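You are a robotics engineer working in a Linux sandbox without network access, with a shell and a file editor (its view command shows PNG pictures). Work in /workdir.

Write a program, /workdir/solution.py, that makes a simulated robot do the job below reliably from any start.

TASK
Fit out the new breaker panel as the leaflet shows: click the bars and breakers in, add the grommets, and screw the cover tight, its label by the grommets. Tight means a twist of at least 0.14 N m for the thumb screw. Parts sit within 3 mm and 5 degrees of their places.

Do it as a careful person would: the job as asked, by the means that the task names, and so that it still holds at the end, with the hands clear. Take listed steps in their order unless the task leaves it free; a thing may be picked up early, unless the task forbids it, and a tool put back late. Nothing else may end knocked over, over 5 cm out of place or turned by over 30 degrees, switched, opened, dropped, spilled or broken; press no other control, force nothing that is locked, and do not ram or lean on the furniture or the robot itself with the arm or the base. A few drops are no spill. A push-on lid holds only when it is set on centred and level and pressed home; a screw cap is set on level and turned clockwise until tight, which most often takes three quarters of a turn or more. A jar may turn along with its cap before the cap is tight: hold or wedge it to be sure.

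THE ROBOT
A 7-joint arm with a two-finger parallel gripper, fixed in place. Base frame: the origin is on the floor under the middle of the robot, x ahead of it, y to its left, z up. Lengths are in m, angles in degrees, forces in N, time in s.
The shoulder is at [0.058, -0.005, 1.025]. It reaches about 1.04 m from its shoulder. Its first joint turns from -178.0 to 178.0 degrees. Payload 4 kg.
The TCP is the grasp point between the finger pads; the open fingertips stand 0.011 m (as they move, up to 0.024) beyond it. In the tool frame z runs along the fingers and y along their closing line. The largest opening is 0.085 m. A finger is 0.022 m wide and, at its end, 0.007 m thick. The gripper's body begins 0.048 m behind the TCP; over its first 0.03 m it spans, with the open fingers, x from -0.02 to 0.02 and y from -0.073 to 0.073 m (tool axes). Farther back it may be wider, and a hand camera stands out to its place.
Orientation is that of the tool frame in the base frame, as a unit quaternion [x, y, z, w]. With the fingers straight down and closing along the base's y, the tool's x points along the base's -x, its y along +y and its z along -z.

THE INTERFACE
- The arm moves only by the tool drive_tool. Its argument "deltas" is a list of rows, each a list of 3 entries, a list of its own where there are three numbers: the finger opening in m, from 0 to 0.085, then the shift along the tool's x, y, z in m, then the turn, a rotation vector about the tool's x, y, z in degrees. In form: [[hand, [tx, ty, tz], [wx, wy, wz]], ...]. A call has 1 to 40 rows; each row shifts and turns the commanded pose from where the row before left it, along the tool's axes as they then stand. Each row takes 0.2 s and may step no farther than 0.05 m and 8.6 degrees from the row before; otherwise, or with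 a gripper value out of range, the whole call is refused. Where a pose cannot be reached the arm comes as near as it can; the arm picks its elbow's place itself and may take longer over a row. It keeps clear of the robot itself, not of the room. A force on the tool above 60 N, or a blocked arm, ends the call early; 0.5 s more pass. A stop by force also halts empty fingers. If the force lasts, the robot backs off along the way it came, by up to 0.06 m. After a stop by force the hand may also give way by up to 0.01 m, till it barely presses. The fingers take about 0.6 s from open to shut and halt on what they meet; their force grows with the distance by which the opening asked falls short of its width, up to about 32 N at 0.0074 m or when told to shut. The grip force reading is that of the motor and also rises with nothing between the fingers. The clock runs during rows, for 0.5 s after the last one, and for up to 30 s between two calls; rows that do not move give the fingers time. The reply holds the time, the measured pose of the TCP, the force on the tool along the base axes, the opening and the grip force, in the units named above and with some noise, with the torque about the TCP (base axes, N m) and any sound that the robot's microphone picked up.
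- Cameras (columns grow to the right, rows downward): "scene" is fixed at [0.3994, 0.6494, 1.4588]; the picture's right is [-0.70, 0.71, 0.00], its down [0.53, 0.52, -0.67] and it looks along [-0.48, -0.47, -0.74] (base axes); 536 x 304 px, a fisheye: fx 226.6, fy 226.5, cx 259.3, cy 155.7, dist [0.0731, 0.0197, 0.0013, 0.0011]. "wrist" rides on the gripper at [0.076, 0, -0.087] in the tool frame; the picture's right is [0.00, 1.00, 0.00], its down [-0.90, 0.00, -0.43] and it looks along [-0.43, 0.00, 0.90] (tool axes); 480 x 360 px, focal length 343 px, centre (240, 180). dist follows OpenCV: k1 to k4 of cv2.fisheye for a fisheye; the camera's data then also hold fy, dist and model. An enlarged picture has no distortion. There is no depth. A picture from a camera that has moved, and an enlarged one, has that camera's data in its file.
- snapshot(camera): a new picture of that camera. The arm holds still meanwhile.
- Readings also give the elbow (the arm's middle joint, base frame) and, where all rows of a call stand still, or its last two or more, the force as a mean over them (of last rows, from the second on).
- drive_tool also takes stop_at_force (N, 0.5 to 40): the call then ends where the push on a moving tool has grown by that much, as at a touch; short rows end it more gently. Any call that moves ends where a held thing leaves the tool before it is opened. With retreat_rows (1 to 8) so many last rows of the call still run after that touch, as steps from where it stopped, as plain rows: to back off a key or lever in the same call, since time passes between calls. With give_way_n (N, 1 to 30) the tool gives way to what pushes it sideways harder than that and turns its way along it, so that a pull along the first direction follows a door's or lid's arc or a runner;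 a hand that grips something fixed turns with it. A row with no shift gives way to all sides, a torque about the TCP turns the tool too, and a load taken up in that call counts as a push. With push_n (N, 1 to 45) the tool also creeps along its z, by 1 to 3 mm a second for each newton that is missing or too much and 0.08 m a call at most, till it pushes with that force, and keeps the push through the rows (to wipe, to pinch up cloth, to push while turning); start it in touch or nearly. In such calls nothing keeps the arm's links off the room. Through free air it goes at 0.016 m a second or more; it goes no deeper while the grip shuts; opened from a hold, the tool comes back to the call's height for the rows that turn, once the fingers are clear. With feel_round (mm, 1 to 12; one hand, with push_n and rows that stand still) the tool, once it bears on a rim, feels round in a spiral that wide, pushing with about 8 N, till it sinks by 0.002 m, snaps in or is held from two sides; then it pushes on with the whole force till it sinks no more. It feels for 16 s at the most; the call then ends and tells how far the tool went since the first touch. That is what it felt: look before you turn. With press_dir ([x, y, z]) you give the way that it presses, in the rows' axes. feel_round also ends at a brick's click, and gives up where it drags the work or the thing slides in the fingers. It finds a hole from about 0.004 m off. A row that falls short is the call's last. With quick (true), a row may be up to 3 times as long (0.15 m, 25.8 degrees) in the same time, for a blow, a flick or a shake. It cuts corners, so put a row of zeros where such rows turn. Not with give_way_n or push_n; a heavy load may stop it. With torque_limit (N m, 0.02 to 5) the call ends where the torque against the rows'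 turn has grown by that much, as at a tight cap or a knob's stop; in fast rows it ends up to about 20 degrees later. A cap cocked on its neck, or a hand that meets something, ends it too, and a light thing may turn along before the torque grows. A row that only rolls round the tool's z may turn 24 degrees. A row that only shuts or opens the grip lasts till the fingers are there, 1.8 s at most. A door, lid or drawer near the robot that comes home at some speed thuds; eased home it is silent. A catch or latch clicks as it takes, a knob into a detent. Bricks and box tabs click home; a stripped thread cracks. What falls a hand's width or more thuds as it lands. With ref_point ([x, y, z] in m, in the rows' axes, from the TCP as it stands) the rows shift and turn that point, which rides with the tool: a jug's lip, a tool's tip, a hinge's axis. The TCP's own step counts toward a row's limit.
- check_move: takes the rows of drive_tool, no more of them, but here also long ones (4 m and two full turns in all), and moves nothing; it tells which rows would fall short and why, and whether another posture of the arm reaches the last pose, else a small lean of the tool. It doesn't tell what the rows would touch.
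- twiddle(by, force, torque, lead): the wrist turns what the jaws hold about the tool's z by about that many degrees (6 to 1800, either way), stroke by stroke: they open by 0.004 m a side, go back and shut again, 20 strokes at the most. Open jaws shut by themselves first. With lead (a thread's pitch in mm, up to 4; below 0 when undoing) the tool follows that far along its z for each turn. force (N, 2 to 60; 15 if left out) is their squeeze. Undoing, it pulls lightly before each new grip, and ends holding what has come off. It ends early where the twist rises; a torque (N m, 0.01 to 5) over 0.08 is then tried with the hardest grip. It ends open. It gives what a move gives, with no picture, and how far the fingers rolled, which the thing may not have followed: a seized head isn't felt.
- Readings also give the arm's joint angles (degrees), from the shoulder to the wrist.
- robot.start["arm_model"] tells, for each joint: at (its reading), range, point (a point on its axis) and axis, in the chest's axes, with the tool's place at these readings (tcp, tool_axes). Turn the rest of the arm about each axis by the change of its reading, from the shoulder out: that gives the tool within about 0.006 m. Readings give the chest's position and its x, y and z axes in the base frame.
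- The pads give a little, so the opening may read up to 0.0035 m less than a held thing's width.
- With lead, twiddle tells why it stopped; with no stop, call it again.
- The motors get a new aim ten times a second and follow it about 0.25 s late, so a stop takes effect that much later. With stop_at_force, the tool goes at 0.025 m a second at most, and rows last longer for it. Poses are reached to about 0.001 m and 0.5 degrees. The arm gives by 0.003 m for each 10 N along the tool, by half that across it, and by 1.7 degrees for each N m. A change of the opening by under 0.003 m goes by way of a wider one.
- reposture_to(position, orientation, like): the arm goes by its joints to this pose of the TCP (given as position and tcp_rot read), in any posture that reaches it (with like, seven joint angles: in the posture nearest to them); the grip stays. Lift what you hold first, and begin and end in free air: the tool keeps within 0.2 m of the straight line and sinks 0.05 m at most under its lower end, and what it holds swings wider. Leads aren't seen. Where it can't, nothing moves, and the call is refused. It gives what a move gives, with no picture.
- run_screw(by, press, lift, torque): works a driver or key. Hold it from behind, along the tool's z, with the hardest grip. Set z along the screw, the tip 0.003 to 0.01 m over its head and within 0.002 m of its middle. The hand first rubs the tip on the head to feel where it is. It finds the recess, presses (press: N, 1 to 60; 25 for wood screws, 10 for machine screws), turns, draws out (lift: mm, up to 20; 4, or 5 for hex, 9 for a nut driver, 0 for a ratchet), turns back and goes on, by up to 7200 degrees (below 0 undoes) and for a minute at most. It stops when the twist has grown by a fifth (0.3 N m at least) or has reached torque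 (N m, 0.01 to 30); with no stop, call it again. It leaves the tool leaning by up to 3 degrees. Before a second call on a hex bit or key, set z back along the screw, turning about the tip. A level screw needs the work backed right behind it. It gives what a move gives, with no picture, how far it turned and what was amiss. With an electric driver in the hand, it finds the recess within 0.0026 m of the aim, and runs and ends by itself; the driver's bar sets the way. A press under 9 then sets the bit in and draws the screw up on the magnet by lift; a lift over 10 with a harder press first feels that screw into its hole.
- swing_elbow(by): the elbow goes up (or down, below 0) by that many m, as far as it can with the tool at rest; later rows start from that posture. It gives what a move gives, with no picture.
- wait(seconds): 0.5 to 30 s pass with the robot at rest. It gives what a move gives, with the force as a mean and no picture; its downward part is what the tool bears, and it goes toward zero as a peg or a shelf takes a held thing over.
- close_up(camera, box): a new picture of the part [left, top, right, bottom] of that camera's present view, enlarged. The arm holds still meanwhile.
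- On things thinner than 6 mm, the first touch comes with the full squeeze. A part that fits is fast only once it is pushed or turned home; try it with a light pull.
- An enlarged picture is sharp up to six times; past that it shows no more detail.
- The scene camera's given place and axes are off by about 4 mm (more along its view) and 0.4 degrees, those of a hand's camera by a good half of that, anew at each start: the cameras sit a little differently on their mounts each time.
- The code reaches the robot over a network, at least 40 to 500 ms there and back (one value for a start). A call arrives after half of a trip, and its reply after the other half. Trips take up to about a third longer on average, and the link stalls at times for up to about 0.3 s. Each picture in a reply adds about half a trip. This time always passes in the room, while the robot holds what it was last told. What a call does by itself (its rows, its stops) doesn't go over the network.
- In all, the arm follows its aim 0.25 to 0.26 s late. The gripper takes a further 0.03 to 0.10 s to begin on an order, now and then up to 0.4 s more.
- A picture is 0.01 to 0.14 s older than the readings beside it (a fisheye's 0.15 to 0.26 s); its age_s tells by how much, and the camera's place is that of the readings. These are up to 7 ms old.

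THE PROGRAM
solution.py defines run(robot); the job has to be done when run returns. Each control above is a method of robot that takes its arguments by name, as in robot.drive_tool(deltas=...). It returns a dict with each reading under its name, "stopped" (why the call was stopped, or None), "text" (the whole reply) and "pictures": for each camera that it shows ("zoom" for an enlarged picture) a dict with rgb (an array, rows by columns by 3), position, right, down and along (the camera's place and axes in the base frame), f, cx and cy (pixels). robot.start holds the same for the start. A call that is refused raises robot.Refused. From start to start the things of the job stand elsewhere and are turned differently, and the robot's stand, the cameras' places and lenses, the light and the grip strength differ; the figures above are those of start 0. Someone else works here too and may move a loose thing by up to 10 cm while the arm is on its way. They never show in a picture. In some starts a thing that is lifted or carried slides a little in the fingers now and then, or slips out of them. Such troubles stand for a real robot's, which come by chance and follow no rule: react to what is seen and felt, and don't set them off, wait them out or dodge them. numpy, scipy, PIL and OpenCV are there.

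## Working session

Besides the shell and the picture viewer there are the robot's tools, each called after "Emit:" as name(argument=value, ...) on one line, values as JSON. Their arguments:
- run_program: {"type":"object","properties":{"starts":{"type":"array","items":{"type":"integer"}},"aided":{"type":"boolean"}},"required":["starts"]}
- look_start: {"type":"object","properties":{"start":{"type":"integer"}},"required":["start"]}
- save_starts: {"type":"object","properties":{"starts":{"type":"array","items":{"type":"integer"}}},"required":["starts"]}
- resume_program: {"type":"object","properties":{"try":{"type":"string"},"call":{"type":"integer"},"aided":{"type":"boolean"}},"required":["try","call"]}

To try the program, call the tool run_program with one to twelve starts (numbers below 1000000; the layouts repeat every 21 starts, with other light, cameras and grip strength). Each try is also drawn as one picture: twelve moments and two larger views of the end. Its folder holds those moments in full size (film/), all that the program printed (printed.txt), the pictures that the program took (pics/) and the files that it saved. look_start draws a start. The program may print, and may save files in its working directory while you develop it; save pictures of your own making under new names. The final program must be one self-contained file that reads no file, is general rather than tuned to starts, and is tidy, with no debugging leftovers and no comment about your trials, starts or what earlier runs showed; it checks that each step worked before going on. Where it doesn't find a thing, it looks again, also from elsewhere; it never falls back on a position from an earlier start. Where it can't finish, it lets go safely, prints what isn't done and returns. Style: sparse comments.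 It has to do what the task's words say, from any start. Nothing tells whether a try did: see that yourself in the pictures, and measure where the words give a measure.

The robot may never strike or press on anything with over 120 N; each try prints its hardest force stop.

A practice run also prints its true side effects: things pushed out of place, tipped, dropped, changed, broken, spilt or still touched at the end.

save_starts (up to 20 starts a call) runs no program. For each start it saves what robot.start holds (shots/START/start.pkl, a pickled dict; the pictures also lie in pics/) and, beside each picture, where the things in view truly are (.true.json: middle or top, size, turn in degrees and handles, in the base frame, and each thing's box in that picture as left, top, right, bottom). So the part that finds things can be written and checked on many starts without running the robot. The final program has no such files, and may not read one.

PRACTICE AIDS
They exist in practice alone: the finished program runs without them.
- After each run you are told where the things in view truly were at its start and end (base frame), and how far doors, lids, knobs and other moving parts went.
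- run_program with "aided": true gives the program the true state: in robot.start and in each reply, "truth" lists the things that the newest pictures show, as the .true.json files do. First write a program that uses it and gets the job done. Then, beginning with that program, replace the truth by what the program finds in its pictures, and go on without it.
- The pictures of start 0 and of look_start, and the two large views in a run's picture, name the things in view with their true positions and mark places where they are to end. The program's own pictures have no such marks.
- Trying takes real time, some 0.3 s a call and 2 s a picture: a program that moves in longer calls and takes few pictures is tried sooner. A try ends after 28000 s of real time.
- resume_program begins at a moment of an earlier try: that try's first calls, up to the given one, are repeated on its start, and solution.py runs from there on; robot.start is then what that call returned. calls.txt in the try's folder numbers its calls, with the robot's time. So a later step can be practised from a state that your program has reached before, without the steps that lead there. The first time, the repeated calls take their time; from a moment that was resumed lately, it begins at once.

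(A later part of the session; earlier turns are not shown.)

View /workdir/my/m.png

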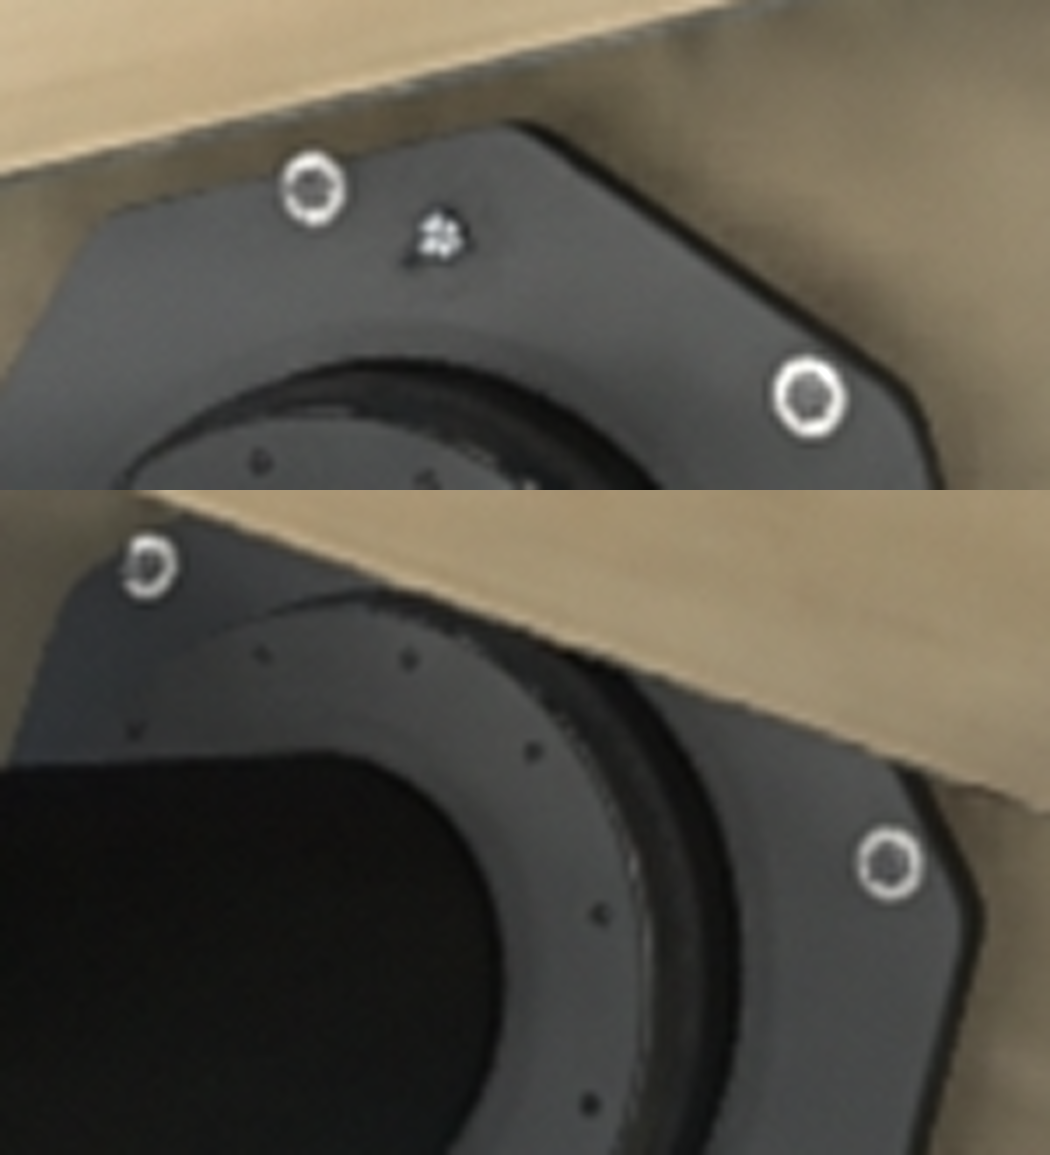

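```bash
cd /workdir; cat src/a_geometry.py src/d_arm.py
```

```text
"""Fits out the bar breaker panel: bars, breakers, grommets, cover, thumb screws."""
import contextlib
import functools
import itertools

import cv2
import numpy as np
from scipy.ndimage import maximum_filter1d
from scipy.spatial.transform import Rotation

MM = 0.001
EYE = np.eye(3)
UP = EYE[2]


# ---------------------------------------------------------------- geometry

def unit(v):
    v = np.asarray(v, float)
    return v / (np.linalg.norm(v, axis=-1, keepdims=True) + 1e-12)


def turn(vector):
    flat = np.array(vector, float).reshape(-1, 3)
    return (Rotation.from_rotvec(flat, degrees=True).as_matrix() if len(flat) else flat).reshape(np.shape(vector) + (3,))


def about(axis, degrees):
    return turn(np.multiply.outer(degrees, EYE[axis]))


def turn_vector(R):
    return Rotation.from_matrix(R).as_rotvec(degrees=True)


def angle_of(R):
    return np.degrees(np.arccos(np.clip((np.trace(R, axis1=-2, axis2=-1) - 1) / 2, -1, 1)))


def between(a, b):
    return np.degrees(np.arccos(np.clip(np.sum(unit(a) * unit(b), -1), -1, 1)))


def swing(a, b):
    """The least turn that takes direction a to b, as a vector."""
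    axis = np.cross(a, b)
    if np.linalg.norm(axis) < 1e-9:
        axis = np.cross(a, EYE[np.argmin(np.abs(a))])
    return unit(axis) * between(a, b)


def plumb(R):
    """The nearest turn whose z points straight down."""
    return turn(swing(R[:, 2], -UP)) @ R


def transposed(R):
    return np.swapaxes(R, -1, -2)


class Pose:
    """One rigid pose, or an array of them."""

    def __init__(self, p=(0, 0, 0), R=EYE):
        self.p, self.R = np.array(p, float), np.array(R, float)

    def __mul__(self, other):
        return Pose(self.p + (self.R @ other.p[..., None])[..., 0], self.R @ other.R)

    def __getitem__(self, index):
        return Pose(self.p[index], self.R[index])

    def __len__(self):
        return len(self.p)

    def inverse(self):
        back = transposed(self.R)
        return Pose(-(back @ self.p[..., None])[..., 0], back)

    def of(self, points):
        points = np.asarray(points, float)
        if self.p.ndim == 1:
            return points @ self.R.T + self.p
        return points @ transposed(self.R) + self.p[:, None]

    def moved(self, by):
        return Pose(self.p + by, self.R)

    def raised(self, by):
        return self.moved(UP * by)

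    def backed(self, by):
        return self.moved(-self.R[..., 2] * by)

    @property
    def yaw(self):
        return np.degrees(np.arctan2(self.R[1, 0], self.R[0, 0]))

    @staticmethod
    def stack(poses):
        return Pose([q.p for q in poses], [q.R for q in poses])

    @staticmethod
    def join(arrays):
        return Pose(np.concatenate([q.p for q in arrays]), np.concatenate([q.R for q in arrays]))


class Solids:
    """Oriented blocks; a round one is a cylinder about its z."""

    def __init__(self, centre, R, half, colour, round_):
        self.centre, self.R, self.half, self.colour, self.round = centre, R, half, colour, round_

    @staticmethod
    def of(rows):
        a = np.array([tuple(r) + (0,) * (8 - len(r)) for r in rows], float).reshape(-1, 8)
        ends = a[:, :6].reshape(-1, 3, 2) * MM
        return Solids(ends.mean(2), np.tile(EYE, (len(a), 1, 1)), np.abs(ends[..., 1] - ends[..., 0]) / 2,
                      a[:, 6].astype(int), a[:, 7] > 0)

    @staticmethod
    def join(items):
        items = [s.fields() for s in items] or [Solids.of([]).fields()]
        return Solids(*map(np.concatenate, zip(*items)))

    def fields(self):
        return self.centre, self.R, self.half, self.colour, self.round

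    def __getitem__(self, index):
        return Solids(*[f[index] for f in self.fields()])

    def __len__(self):
        return len(self.centre)

    def at(self, pose):
        return Solids(pose.of(self.centre), pose.R @ self.R, self.half, self.colour, self.round)

    def corners(self):
        signs = np.array(list(itertools.product((-1, 1), repeat=3)))
        return self.centre[:, None] + (signs * self.half[:, None]) @ transposed(self.R)

    def hull(self):
        """Corners of the blocks and points on the cylinders' rims."""
        rim = np.array([(np.cos(a), np.sin(a), z) for a in np.arange(16) * np.pi / 8 for z in (-1, 1)])
        rims = [centre + (rim * half) @ R.T for centre, R, half, _, _ in zip(*self[self.round].fields())]
        return np.concatenate([self[~self.round].corners().reshape(-1, 3)] + rims)

    def distances(self, points):
        """Signed distances, points by blocks."""
        q = np.einsum('pbi,bij->pbj', points[:, None] - self.centre, self.R)
        d = np.abs(q) - self.half
        d[:, self.round, :2] = (np.linalg.norm(q[..., :2], axis=-1) - self.half[:, 0])[:, self.round, None]
        return np.linalg.norm(np.maximum(d, 0), axis=-1) + np.minimum(d.max(-1), 0)

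    def hit(self, i, origin, rays):
        """How far along each ray block i is met; infinite for a miss."""
        o, v, half = (origin - self.centre[i]) @ self.R[i], rays @ self.R[i] + 1e-12, self.half[i]
        a, b = (-half - o) / v, (half - o) / v
        near, far = np.minimum(a, b), np.maximum(a, b)
        if self.round[i]:
            vv = v[..., 0] ** 2 + v[..., 1] ** 2
            mid = -(v[..., :2] @ o[:2]) / vv
            chord = mid ** 2 - (o[:2] @ o[:2] - half[0] ** 2) / vv
            chord = np.sign(chord) * np.sqrt(np.abs(chord))
            near[..., 0], far[..., 0] = mid - chord, mid + chord
        near = np.maximum(np.maximum(near[..., 0], near[..., 1]), near[..., 2])
        far = np.minimum(np.minimum(far[..., 0], far[..., 1]), far[..., 2])
        return np.where((near < far) & (far > 0), near, np.inf)

    def blocks(self, eye, points, slack):
        """Which points are hidden from the eye."""
        hidden = np.zeros(len(points), bool)
        if len(points):
            rays, far = unit(points - eye), np.linalg.norm(points - eye, axis=1)
            along = (self.centre - eye) @ rays.T
            aside = np.sum((self.centre - eye) ** 2, 1)[:, None] - along ** 2
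            for i in np.nonzero((aside < np.sum(self.half ** 2, 1)[:, None]).any(1))[0]:
                hidden |= self.hit(i, eye, rays) < far - slack
        return hidden


def gaps(body, poses, world, limit=0.03):
    """The gap between each block of the body and the world at each pose, up to limit; below 0 they overlap."""
    result = np.full((len(poses), len(body)), limit)
    extent = (np.abs(world.R) @ world.half[..., None])[..., 0] + limit
    world_low, world_high = world.centre - extent, world.centre + extent
    for first in range(0, len(poses), 400):
        part = poses[first:first + 400]
        centres, axes = part.of(body.centre), part.R[:, None] @ body.R
        extent = (np.abs(axes) @ body.half[..., None])[..., 0]
        low, high = centres - extent, centres + extent
        k, j = np.nonzero(((low.min(0)[:, None] < world_high) & (high.max(0)[:, None] > world_low)).all(-1))
        n, pair = np.nonzero(((low[:, k] < world_high[j]) & (high[:, k] > world_low[j])).all(-1))
        k, j = k[pair], j[pair]
        t, a, b = np.einsum('ni,nij->nj', centres[n, k] - world.centre[j], world.R[j]), world.half[j], body.half[k]
        C = transposed(world.R[j]) @ axes[n, k]
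        A = np.abs(C)
        gap = np.maximum((np.abs(t) - a - np.einsum('nij,nj->ni', A, b)).max(1),
                         (np.abs(np.einsum('ni,nij->nj', t, C)) - b - np.einsum('ni,nij->nj', a, A)).max(1))
        n, k, t, a, b, C, A, gap = [x[gap < limit] for x in (n, k, t, a, b, C, A, gap)]
        for i in range(3):
            u, v = (i + 1) % 3, (i + 2) % 3
            length = np.sqrt(np.maximum(1 - C[:, i] ** 2, 1e-4))
            apart = np.abs(t[:, v, None] * C[:, u] - t[:, u, None] * C[:, v]) - a[:, u, None] * A[:, v] - a[:, v, None] * A[:, u] \
                - b[:, [1, 2, 0]] * A[:, i][:, [2, 0, 1]] - b[:, [2, 0, 1]] * A[:, i][:, [1, 2, 0]]
            gap = np.maximum(gap, np.where(length > 0.05, apart / length, -1).max(1))
        np.minimum.at(result, (first + n, k), gap)
    return result


# ---------------------------------------------------------------- arm

DOWN = np.diag([-1.0, 1.0, -1.0])
STILL = [0.0, 0.0, 0.0]


class Arm:
    """Turns poses into rows and keeps track of the commanded pose."""

    def __init__(self, robot):
        self.robot, start = robot, robot.start
        self.mount, self.bias, self.tone = Pose(), EYE, TABLE_TONE
        self.read(start)
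        self.aim, self.opening = self.pose, 0.085
        points = np.array(start['arm_model']['point']) + start['chest position']
        self.shoulder = np.r_[points[0, :2], points[1, 2]]
        self.upper, self.fore = np.linalg.norm(points[3] - points[1]), np.linalg.norm(points[5] - points[3])
        self.wrist = np.linalg.norm(points[5] - start['position']) - 0.002
        self.lens = self.pose.inverse() * camera_pose(start['pictures']['wrist'])
        self.gain = max(1.0, 120 / max(np.percentile(start['pictures']['wrist']['rgb'].mean(2), 75), 10))

    @property
    def pose(self):
        return Pose(self.reading.p, self.bias @ self.reading.R)

    def read(self, reply):
        self.reading = Pose(reply['position'], Rotation.from_quat(reply['tcp_rot']).as_matrix())
        self.width, self.joints = reply['gripper_width'], np.array(reply['joint angles'])
        self.force = np.array(reply.get('mean force', reply['wrist_force']))
        self.stopped, self.heard = reply['stopped'] or '', str(reply.get('heard', ''))

    def posture(self, poses):
        """Joint angles with the elbow up, and the shoulder's distance from the wrist."""
        x, z = poses.R[..., 0], poses.R[..., 2]
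        w = poses.p - z * self.wrist - self.shoulder
        span, a, b = np.linalg.norm(w, axis=-1), self.upper, self.fore
        bend = np.degrees(np.arccos(np.clip((span ** 2 - a * a - b * b) / (2 * a * b), -1, 1)))
        lift = between(w, UP) - np.degrees(np.arccos(np.clip((a * a + span ** 2 - b * b) / (2 * a * span), -1, 1)))
        pan = np.degrees(np.arctan2(w[..., 1], w[..., 0]))
        frame = about(2, pan) @ about(1, lift + bend)
        v = np.einsum('...i,...ij->...j', z, frame)
        twist, pitch = np.degrees(np.arctan2(v[..., 1], v[..., 0])), between(v, UP)
        v = np.einsum('...i,...ij->...j', -x, frame @ about(2, twist) @ about(1, pitch))
        roll = -np.degrees(np.arctan2(v[..., 1], v[..., 0]))
        return np.stack([pan, lift, 0 * pan, bend, -twist, pitch, roll], -1), span

    def strain(self, poses):
        """0 for an easy pose, over 1 for one out of reach."""
        q, span = self.posture(poses)
        full = self.upper + self.fore
        terms = [(span - full + 0.036) / 0.03, (q[..., 3] - 122) / 16, (q[..., 5] - 100) / 13, (28 - q[..., 5]) / 18,
                 (np.abs(q[..., 4]) - 85) / 35, (np.abs(q[..., 6]) - 135) / 27, (2 - q[..., 1]) / 25]
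        return np.maximum(np.max(terms, 0), 0)

    def drawn_in(self, poses, span):
        """The poses, moved level toward the shoulder where the wrist would be farther from it than the span."""
        w = poses.p - poses.R[..., 2] * self.wrist - self.shoulder
        span = np.maximum(span, self.upper + self.fore - 0.008)
        excess = np.maximum(np.hypot(w[:, 0], w[:, 1]) - np.sqrt(np.maximum(span ** 2 - w[:, 2] ** 2, 0)), 0)
        return poses.moved(-unit(w * [1, 1, 0]) * excess[:, None])

    def line(self, start, end, count):
        """Poses from start to end, rolling the way that the last joint allows."""
        lean = swing(start.R[:, 2], end.R[:, 2])
        rest = (turn(lean) @ start.R).T @ end.R
        roll = np.degrees(np.arctan2(rest[1, 0], rest[0, 0]))
        t = np.linspace(0, 1, 13)

        def at(t, roll):
            return Pose(start.p + np.outer(t, end.p - start.p), turn(np.outer(t, lean)) @ start.R @ about(2, t * roll))

        last = np.unwrap(self.posture(at(t, roll))[0][:, 6], period=360)
        if abs(last[-1]) > 180 and abs(roll) > 20:
            roll -= 360 * np.sign(roll)
        return self.drawn_in(at(np.linspace(0, 1, count + 1), roll), self.posture(Pose.stack([start, end]))[1].max())

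    def route(self, stops, start=None, step=0.045, angle=8.2):
        """The poses that the rows lead through, the start first."""
        poses = [Pose.stack([start or self.aim])]
        for end in stops:
            begin = poses[-1][-1]
            rough = self.line(begin, end, 12)
            turned = angle_of(transposed(rough.R[:-1]) @ rough.R[1:]).max() * 12
            count = int(max(12 * np.linalg.norm(np.diff(rough.p, axis=0), axis=1).max() / step, turned / angle)) + 1
            poses.append(self.line(begin, end, count)[1:])
        return Pose.join(poses)

    def follow(self, route, settle=0, **options):
        """Drives along a route that begins at the commanded pose; True if nothing stopped it."""
        steps, heard = route[:-1].inverse() * route[1:], ''
        rows = [[self.opening, shift.tolist(), twist.tolist()] for shift, twist in zip(steps.p, turn_vector(steps.R))]
        rows += [[self.opening, STILL, STILL]] * settle
        for first in range(0, len(rows), 40):
            self.read(self.robot.drive_tool(deltas=rows[first:first + 40], **options))
            heard = self.heard = heard + self.heard
            if self.stopped:
                self.aim = self.pose
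                return False
        self.aim = route[-1]
        if np.linalg.norm(self.force) < 7 and not options:
            off = self.pose.p - self.aim.p
            if np.linalg.norm(off) > 0.006 or angle_of(self.pose.R @ self.aim.R.T) > 3:
                self.aim, self.stopped = self.pose, 'fell short'
                return False
            self.aim = Pose(self.aim.p + 0.25 * off, turn(0.25 * turn_vector(self.pose.R @ self.aim.R.T)) @ self.aim.R)
        return True

    def move(self, *stops, step=0.045, angle=8.2, settle=0, **options):
        return self.follow(self.route(stops, step=step, angle=angle), settle, **options)

    def home_in(self, target, within=0.0004, tries=5):
        """Corrects the tool's pose by its readings, in free air."""
        for _ in range(tries):
            off, twist = target.p - self.pose.p, turn_vector(target.R @ self.pose.R.T)
            if np.linalg.norm(off * [1, 1, 0.5]) < within and np.linalg.norm(twist) < 900 * within:
                break
            self.aim = self.pose
            if not self.move(Pose(self.pose.p + 0.7 * off, turn(0.7 * twist) @ self.pose.R), step=0.01, settle=1):
                return False
        self.aim = self.pose
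        return True

    def hold_still(self, rows=2):
        self.read(self.robot.drive_tool(deltas=[[self.opening, STILL, STILL]] * rows))

    def feel_down(self, force, width):
        """Presses straight down and feels round for a way in."""
        self.read(self.robot.drive_tool(deltas=[[self.opening, STILL, STILL]] * 3, push_n=force, feel_round=width,
                                        press_dir=(self.pose.R.T @ -UP).tolist()))
        self.aim = self.pose

    def grip(self, opening):
        self.opening = float(np.clip(opening, 0, 0.085))
        self.hold_still(1)

    def reposture(self, pose):
        like = self.posture(pose)[0]
        try:
            self.read(self.robot.reposture_to(position=pose.p.tolist(), like=like.tolist(),
                                              orientation=Rotation.from_matrix(pose.R).as_quat().tolist()))
        except self.robot.Refused:
            return False
        self.aim = self.pose if self.stopped else pose
        return not self.stopped

    def picture(self, target=None, size=None):
        """A wrist picture, or an enlarged one of size metres about the target."""
        if target is not None:
            q = (self.pose * self.lens * self.mount).inverse().of(target)
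            info = self.robot.start['pictures']['wrist']
            full = np.array(info['rgb'].shape[1::-1], float)
            half = full / 2 * np.clip(size / q[2] * info['f'] / full[1], 0.2, 1)
            centre = np.clip(q[:2] / q[2] * info['f'] + [info['cx'], info['cy']], half, full - half)
            if half[0] < 0.42 * full[0]:
                box = np.r_[centre - half, centre + half].round().astype(int).tolist()
                return View(self.robot.close_up(camera='wrist', box=box)['pictures']['zoom'], self)
        return View(self.robot.snapshot(camera='wrist')['pictures']['wrist'], self)

    def viewpoint(self, target, distance, heading, lean=0, roll=0):
        """The tool's pose for a camera that looks at the target, leaning from plumb toward heading."""
        tool = about(2, heading + 180) @ DOWN
        level = turn(swing((tool @ self.lens.R)[:, 2], -UP)) @ tool
        R = turn(about(2, heading)[:, 1] * -lean) @ about(2, roll) @ level
        return Pose(target - (R @ self.lens.R)[:, 2] * distance - R @ self.lens.p, R)
```

```bash
cd /workdir; for d in runs/025_* runs/026_*; do grep -h " holes" $d/log.txt | sed "s|^|${d#runs/} |" | cut -c1-120; done | sed 's/-0\.000/0/g; s/0\.000/0/g'
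```

```text
025_start200 517 1045/304  holes [-0.1 -0.9 1.1 -0.9 0.5 0.3 -0.1 0.5 0.5 -0.9 -0.9 1.0]
025_start201 390 856/164  holes [0.865 -0.891 0.385 0.269 0.172 0.906 0.863 0.173 0.901 0.272 -0.892 0.390]
025_start201 713 1652/181  holes [-0.5 0.2 1.0 -0.3 -0.1 1.0 -0.5 -0.1 1.5 -0.3 0.2 0.5]
025_start202 425 933/176  holes [0.3 1.3 1.6 1.3 -0.6 0.4 0.3 -0.6 0.3 1.3 1.3 1.7]
025_start204 367 625/96  holes [0.6 -1.3 0.8 -0.4 0.4 0.2 0.6 0.4 0.4 -0.3 -1.3 0.5]
025_start204 771 1441/110  holes [-1.4 1.2 0.2 -0.5 -0.4 0.3 -1.4 -0.4 -0.1 -0.5 1.2 0.6]
025_start205 388 688/100  holes [1.4 -0.7 0.8 1.1 -0.0 0.6 1.4 -0.0 0.4 1.1 -0.7 1.0]
025_start205 751 1486/117  holes [-0.452 0.405 0.045 -0.100 -0.226 0.696 -0.451 -0.226 0.339 -0.100 0.405 0.402]
025_start206 500 954/188  holes [0.488 -0.688 0.990 0.454 -0.626 0.657 0.488 -0.626 0.759 0.454 -0.688 0.888]
025_start206 1078 2268/333  holes [0.497 -0.444 -0.431 0.365 -0.209 0.508 0.497 -0.207 -0.256 0.365 -0.446 0.333]
025_start207 384 652/117  holes [0.1 0.8 0.9 0.5 -0.0 -0.4 0.1 -0.0 -0.7 0.5 0.8 1.2]
025_start207 744 1409/132  holes [-0.622 0.213 0.352 -0.594 0.162 0.470 -0.623 0.162 0.346 -0.594 0.213 0.476]
025_start208 425 792/145  holes [0.734 0.047 0.576 0.465 0.528 0.333 0.733 0.528 0.081 0.466 0.047 0.827]
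025_start208 838 1670/158  holes [-0.249 0.061 -0.205 -0.157 -0.105 0.499 -0.249 -0.106 0.355 -0.156 0.061 -0.061]
025_start209 383 649/114  holes [0.3 -0.6 1.6 0.4 -0.8 0.5 0.3 -0.8 0.6 0.4 -0.6 1.5]
025_start209 721 1362/126  holes [-1.0 1.0 0.2 -0.7 0.3 0.5 -1.0 0.3 0.5 -0.7 1.0 0.3]
025_start210 458 974/155  holes [-0.3 -0.9 0.6 -0.8 -0.0 0.1 -0.3 -0.0 -0.4 -0.8 -0.9 1.0]
025_start211 607 1193/298  holes [1.4 -0.2 -0.0 1.1 0.3 0.4 1.4 0.3 -0.1 1.1 -0.2 0.5]
025_start211 1173 2592/626  holes [-0.392 -0.096 0.151 -0.351 -0.170 0.396 -0.392 -0.170 0.290 -0.351 -0.096 0.257]
026_start212 419 700/100  holes [1.5 -0.6 1.2 0.9 0.5 0.3 1.5 0.5 0.6 0.9 -0.6 1.0]
026_start212 771 1422/112  holes [-0.399 0.289 0.643 0.003 -0.428 0.517 -0.398 -0.429 0.936 0.002 0.290 0.224]
026_start213 469 816/145  holes [-1.2 0.6 0.5 -0.2 -1.2 1.1 -1.2 -1.2 0.8 -0.2 0.6 0.8]
026_start213 897 1680/156  holes [0.6 -1.6 0.3 -0.4 0.3 0.7 0.6 0.3 -0.2 -0.4 -1.6 1.2]
026_start214 430 753/151  holes [-0.3 0.7 0.6 -0.5 1.1 0.5 -0.3 1.1 0.5 -0.5 0.7 0.6]
026_start214 771 1488/167  holes [0.1 -1.6 -0.4 -0.1 -1.2 0.9 0.1 -1.2 -1.7 -0.1 -1.6 2.2]
026_start215 353 642/94  holes [1.8 -1.4 -0.5 0.5 0.9 0.4 1.8 0.9 0.4 0.5 -1.4 -0.5]
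026_start215 376 678/97  holes [-0.4 -1.4 0.1 -1.4 0.5 0.4 -0.4 0.5 -0.0 -1.4 -1.4 0.5]
026_start215 754 1570/167  holes [0.317 -0.012 0.183 0.430 -0.211 0.218 0.318 -0.211 0.149 0.429 -0.011 0.252]
026_start216 364 624/118  holes [0.7 -1.1 1.4 0.4 -0.7 0.4 0.7 -0.7 0.2 0.4 -1.1 1.6]
026_start216 743 1417/134  holes [0.097 0.044 0.929 -0.097 0.389 0.432 0.096 0.390 0.674 -0.096 0.044 0.687]
026_start217 416 778/148  holes [0.9 0.3 0.1 0.4 1.2 0.6 0.9 1.2 0.6 0.4 0.3 0.1]
026_start217 820 1636/159  holes [-0.274 0.057 0.008 -0.029 -0.382 0.729 -0.273 -0.382 0.363 -0.030 0.057 0.374]
026_start218 464 850/200  holes [0.8 1.5 0.2 1.6 -0.1 0.7 0.8 -0.1 0.3 1.6 1.5 0.6]
026_start218 837 1618/215  holes [0.3 -2.5 -0.1 -0.9 -0.3 1.0 0.3 -0.3 0.6 -0.9 -2.5 0.4]
026_start219 432 879/154  holes [-0.430 0.187 0.327 -0.125 -0.360 0.172 -0.431 -0.360 -0.062 -0.125 0.187 0.562]
026_start219 875 1915/168  holes [-0.173 0.030 0.549 -0.141 -0.027 0.304 -0.174 -0.027 0.040 -0.141 0.030 0.814]
026_start220 440 895/207  holes [0.1 0.7 0.2 -0.5 1.6 0.0 0.1 1.6 0.2 -0.5 0.7 0.1]
026_start221 662 1733/511  holes [0.9 0.4 -0.1 1.2 -0.2 0.3 0.9 -0.2 0.0 1.2 0.4 0.1]
026_start221 1132 2933/549  holes [-0.8 -0.6 0.1 -1.7 1.0 0.3 -0.8 1.0 -0.1 -1.7 -0.6 0.5]
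026_start223 435 838/180  holes [0.7 0.5 0.3 1.3 -0.6 0.0 0.7 -0.6 -0.1 1.3 0.5 0.3]
026_start223 901 1870/272  holes [-0.417 0.093 -0.042 -0.222 -0.261 0.269 -0.419 -0.260 -0.070 -0.220 0.092 0.298]
026_start224 486 876/187  holes [-0.6 -0.4 1.0 -0.7 -0.2 0.6 -0.6 -0.2 0.8 -0.7 -0.4 0.8]
026_start224 1017 2032/296  holes [0.226 -0.070 0.558 0.202 -0.027 0.565 0.226 -0.027 0.583 0.202 -0.070 0.539]
```

```bash
cd /workdir; cat src/b_shapes.py
```

```text
# ---------------------------------------------------------------- shapes (mm)

WOOD, PALE, GREY, BLACK, RED, BLUE, YELLOW, GREEN, WHITE, BRASS, STEEL, OTHER = range(12)


def ring(centre, radius, axis=2, sign=1, count=10):
    """A round mark on a face, as edge rows: point, tangent, two normals, smooth, weight."""
    u, v, n = EYE[(axis + 1) % 3], EYE[(axis + 2) % 3], EYE[axis] * sign
    a = (np.arange(count)[:, None] + 0.5) * 2 * np.pi / count
    out, along = np.cos(a) * u + np.sin(a) * v, np.cos(a) * v - np.sin(a) * u
    return [np.r_[(centre + radius * o) * MM, t, n, n, 0] for o, t in zip(out, along)]


class Shape:
    """Blocks, with points sampled on their edges and faces for matching with pictures.
    same are its symmetries, rests the turns in which it can lie, twins the shifts and turns that look much alike."""

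    def __init__(self, name, rows, key, step, marks=(), same=(EYE,), rests=(EYE,), looks=None, bevel=0, twins=()):
        self.name, self.key, self.step, self.same, self.rests = name, key, step * MM, np.array(same), np.array(rests)
        self.solids, self.looks, self.bevel = Solids.of(rows), Solids.of(looks or rows), bevel * MM
        self.corners = self.solids.hull()
        self.middle = (self.corners.min(0) + self.corners.max(0)) / 2
        self.twins = [self.turned(Pose([shift * MM, 0, 0]), R) for shift, R in twins]
        self.radius = np.linalg.norm(self.corners - self.middle, axis=1).max()
        self.colours = sorted(set(self.looks.colour))
        shuffled = np.random.default_rng(0).permutation
        self.edges = shuffled(self.sample_edges(self.step) + list(marks))
        self.skin = shuffled(self.sample_skin(self.step))

    def apart(self, turns, R):
        """The angles between turns of the shape, its symmetry aside."""
        return angle_of(transposed(turns)[..., None, :, :] @ (R @ self.same)).min(-1)

    def colour_at(self, points):
        inside = self.looks.distances(points) < 0
        last = len(self.looks) - 1 - inside[:, ::-1].argmax(1)
        return np.where(inside.any(1), self.looks.colour[last], -1)

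    def sample_edges(self, step):
        rows, s = [], self.looks
        for centre, half, round_ in zip(s.centre, s.half, s.round):
            if round_:
                count = 24
                for a in np.arange(count) * 360 / count:
                    out, along = about(2, a).T[:2]
                    for end in (-1, 1) if half[0] > step or a % 45 == 0 else ():
                        rows.append(np.r_[centre + out * half[0] + UP * end * half[2], along, out, UP * end, 0])
                    for z in (-0.6, 0, 0.6) if half[2] > step else ():
                        rows.append(np.r_[centre + out * half[0] + UP * z * half[2], UP,
                                          about(2, a - 180 / count)[:, 0], about(2, a + 180 / count)[:, 0], 1])
                continue
            for axis, i, j in itertools.product(range(3), (-1, 1), (-1, 1)):
                n, m = EYE[(axis + 1) % 3] * i, EYE[(axis + 2) % 3] * j
                count = int(2 * half[axis] / step + 0.6)
                for t in (np.arange(count) + 0.5) * 2 / max(count, 1) - 1:
                    rows.append(np.r_[centre + (n + m + EYE[axis] * t) * half, EYE[axis], n, m, 0])
        rows = np.array(rows)
        P, n, m = rows[:, :3], rows[:, 6:9] * 4e-5, rows[:, 9:12] * 4e-5
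        own, above, beside, across = [self.colour_at(P + i * n + j * m) for i, j in ((-1, -1), (1, -1), (-1, 1), (1, 1))]
        hidden = (above >= 0) & (beside >= 0)
        seamless = ((above == own) | (beside == own) | (above == across) & (above >= 0) & (across == own)
                    | (beside == across) & (beside >= 0) & (across == own))
        rows[above >= 0, 6:9] = rows[above >= 0, 9:12]
        rows[beside >= 0, 9:12] = rows[beside >= 0, 6:9]
        return list(rows[(rows[:, 12] > 0) | ~hidden & ~seamless])

    def sample_skin(self, step):
        """Rows of point, normal, area and colour."""
        rows, s = [], self.looks
        for centre, half, colour, round_ in zip(s.centre, s.half, s.colour, s.round):
            counts = np.maximum((2 * half / step / 1.3).round().astype(int), 1)
            ticks = [((np.arange(c) + 0.5) * 2 / c - 1) * h for c, h in zip(counts, half)]
            for axis, sign in itertools.product((2,) if round_ else range(3), (-1, 1)):
                spots = np.array(list(itertools.product(*ticks[:axis], [sign * half[axis]], *ticks[axis + 1:])))
                area = 4 * half.prod() / half[axis] / len(spots)
                rows += [np.r_[centre + q, EYE[axis] * sign, area, colour] for q in spots
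                         if not round_ or np.hypot(*q[:2]) < half[0] * 0.9]
            for out, z in itertools.product(about(2, np.arange(0, 360, 30))[:, :, 0], ticks[2]) if round_ else ():
                rows.append(np.r_[centre + out * half[0] + UP * z, out, np.pi * half[0] * half[2] / 3 / counts[2], colour])
        rows = np.array(rows)
        return rows[self.colour_at(rows[:, :3] + rows[:, 3:6] * 4e-5) < 0]

    def turned(self, pose, R):
        """The pose after a turn, or each of several, about the shape's middle, in its own axes."""
        return pose * Pose(self.middle - R @ self.middle, R)

    def levelled(self, pose, floor):
        """The nearest pose in which the shape rests flat on the floor, if there is one close by."""
        turns = (pose.R @ self.same)[:, None] @ transposed(self.rests)
        i, j = np.unravel_index(turns[..., 2, 2].argmax(), turns.shape[:2])
        if turns[i, j, 2, 2] < 0.985 or abs(pose.of(self.corners)[:, 2].min() - floor) > 0.005:
            return None
        return self.resting(*pose.of(self.middle)[:2], floor, turn(swing(turns[i, j, :, 2], UP)) @ pose.R)

    def resting(self, x, y, floor, R):
        """The pose with that turn whose middle is over x, y and whose lowest point is on the floor."""
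        p = np.array([x, y, 0.0]) - R @ self.middle
        p[2] = floor - (self.corners @ R[2]).min()
        return Pose(p, R)


def mirrored(x0, x1, y0, y1, *rest, x=(1, -1), y=(1, -1)):
    return [(i * x0, i * x1, j * y0, j * y1, *rest) for i in x for j in y]


def disc(x, y, radius, z0, z1, colour):
    return x - radius, x + radius, y - radius, y + radius, z0, z1, colour, 1


RIM, BUS, SEAT, NOTCH, PITCH = 66, 14, 32, 42, 19
HANDLE = (-35, 35, 48, 56, 3, 25)
HOLES = [(i * 147, j * 82) for i, j in ((-1, -1), (1, 1), (1, -1), (-1, 1))]
SIDES = [EYE, about(1, 90), about(1, -90), about(0, 90), about(0, -90), about(0, 180)]
HALF_TURNS = [EYE, about(2, 180), about(0, 180), about(1, 180)]


def panel_shape():
    rows = [(-160, 160, -95, 95, 1, 6, GREY), (-160, 160, 91, 95, 1, RIM, GREY), (-160, 160, -95, -91, 1, NOTCH, GREY),
            (-115, 115, -42.7, 42.7, 6, BUS, BLACK)]
    rows += mirrored(156, 160, -95, 95, 1, RIM, GREY, y=(1,)) + mirrored(138, 156, 73, 91, 51, RIM, GREY)
    rows += mirrored(10.5, 69.5, -95, -91, NOTCH, RIM, GREY, y=(1,)) + mirrored(90.5, 160, -95, -91, NOTCH, RIM, GREY, y=(1,))
    rows += mirrored(-118, 118, 39.3, 42.7, 6, 20.3, BLACK, x=(1,)) + mirrored(160, 182, -12, 12, 0, 3, STEEL, y=(1,))
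    rows += [disc(x, 0, 5, 3, 5, STEEL) for x in (-172, 172)]
    for y, colour in ((65, WHITE), (-65, GREEN)):
        rows += [(-73.5, 73.5, y - 9.5, y + 9.5, 6, SEAT, colour)]
        for wall in ((70.5, 73.5, y - 9.5, y + 9.5), (25, 73.5, y - 9.5, y - 6.5), (25, 73.5, y + 6.5, y + 9.5)):
            rows += mirrored(*wall, SEAT, 37.5, colour, y=(1,))
    paint = [(x - 1.4, x + 1.4, 12.5, 27.5, BUS, 20.5, OTHER) for x in np.arange(-5.5, 6) * PITCH]
    marks = [row for x, y in HOLES for row in ring((x, y, RIM), 2.75, count=12)]
    return Shape('panel', rows, GREEN, 8, marks, looks=rows + paint)


def breaker_shape(name, poles, colour):
    w, t = poles * PITCH / 2 - 0.5, 5 if poles == 1 else 14.5
    top = [(-w, w, -22, 22, 49.5, 60, colour), (-t, t, -11.8, -3.8, 60, 70, colour)]
    looks = [(-w, w, -38, 38, 9, 49.5, BLACK)] + top
    for x in (np.arange(poles) - (poles - 1) / 2) * PITCH:
        looks += [(x - 7.5, x + 7.5, *ys, 0.5, 9, BLACK) for ys in ((-38, 10), (30, 38))] + [disc(x, -31, 3.6, 49.5, 49.7, STEEL)]
    return Shape(name, [(-w, w, -38, 38, 0, 49.5, BLACK)] + top, colour, 5, rests=SIDES[:5], looks=looks, bevel=1.3,
                 twins=[(0, about(2, 180))])


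def bar_shape(name, colour):
    xs = np.arange(-60, 61, 12)
    marks = [row for x in xs for side in (1, -1) for row in ring((x, 6 * side, 7), 1.8, 1, side, 4)]
    rows = [(-70, 70, -6, 6, 0, 14, colour)]
    return Shape(name, rows, colour, 6, marks, HALF_TURNS[:2], [SIDES[i] for i in (0, 1, 3, 5)],
                 rows + [disc(x, 0, 3.4, 14, 15.6, colour) for x in xs], 0.8,
                 [(0, R) for R in about(0, [90, 180, 270])] + [(12, EYE), (-12, EYE)])


def cover_shape():
    rows = mirrored(-160, 160, 23, 95, 0, 3, GREY, x=(1,)) + mirrored(115, 160, -23, 23, 0, 3, GREY, y=(1,))
    rows += [HANDLE + (BLACK,)]
    marks = [row for x, y in HOLES for row in ring((x, y, 3), 3.5, count=12)]
    return Shape('cover', rows, GREY, 10, marks, looks=rows + [(-114, 114, -73, -29.3, 3, 3.2, WHITE)], bevel=0.5)


PANEL = panel_shape()
GROUND_BAR, NEUTRAL_BAR = bar_shape('ground bar', BRASS), bar_shape('neutral bar', STEEL)
MAIN, DOUBLE = breaker_shape('main breaker', 2, BLACK), breaker_shape('double breaker', 2, GREEN)
RED_20, BLUE_15, YELLOW_GF = [breaker_shape(name + ' breaker', 1, colour)
                              for name, colour in (('red', RED), ('blue', BLUE), ('yellow', YELLOW))]
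GROMMET = Shape('grommet', mirrored(-15, 15, 2.5, 6.5, 0, 24, BLACK, x=(1,)) + [(-10, 10, -2.5, 2.5, 0, 24, BLACK)],
                BLACK, 3.5, same=HALF_TURNS, rests=[SIDES[i] for i in (0, 1, 3)], bevel=1.2, twins=[(0, about(1, 90))])
COVER = cover_shape()
SCREW = Shape('thumb screw', [disc(0, 0, *part, STEEL) for part in ((9.5, 18.5, 28), (6, 13.3, 18.5), (2.4, 0, 13.3))],
              STEEL, 3.5, same=about(2, np.arange(0, 360, 15)), rests=about(1, [0, 67, 90, 180]), bevel=0.5)
LEAFLET = Shape('leaflet', [(-210, 210, 0, 300, -4, 0, WHITE)], WHITE, 14, rests=[about(0, 60)])
STRIP = Shape('screw strip', [(-85, 85, -14, 14, 0, 16, PALE)], PALE, 8, same=HALF_TURNS[:2])
REST = Shape('cover rest', [(-80, 80, -8, 8, 0, 18, PALE)], PALE, 8, same=HALF_TURNS[:2])
KINDS = ((RED_20, BLUE_15, YELLOW_GF), (MAIN, DOUBLE), (GROUND_BAR, NEUTRAL_BAR))
BENCH = Solids.of([(-650, 650, -275, 400, -100, 0, WOOD), (-1500, 1500, 400, 500, 0, 1000, OTHER),
                   (680, 800, -1500, 1500, 0, 1000, OTHER)])


def fingertip(opening):
    """How far the fingertips stand beyond the TCP."""
    return np.interp(opening, [0, 0.02, 0.03, 0.044, 0.06, 0.072, 0.085],
                     [0.0243, 0.0243, 0.0236, 0.0219, 0.0187, 0.0154, 0.0109])


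def hand_shape(opening):
    """The first four blocks are the fingers' ends."""
    y, z = opening / 2 / MM, fingertip(opening) / MM
    rows = mirrored(-11, 11, y, y + 7.5, z - 6, z, BLACK, x=(1,)) + mirrored(-11, 11, y, y + 13, z - 42, z - 6, BLACK, x=(1,))
    rows += mirrored(-15, 15, y + 2, y + 31, z - 58, z - 42, BLACK, x=(1,))
    rows += mirrored(-20, 20, max(y - 12, 0), max(y + 31, 50), -48, z - 50, BLACK, x=(1,))
    reach = max(y + 31, 63)
    rows += [(-20, 20, -reach, reach, -93, -48, BLACK), (-56, -30, -16, 16, -120, -77, BLACK),
             (35, 99, -15, 15, -122, -77, BLACK), (30, 80, -49, 49, -172, -123, BLACK),
             (-37, 37, -37, 37, -150, -90, BLACK), (-45, 45, -45, 45, -355, -150, BLACK)]
    return Solids.of(rows)
```

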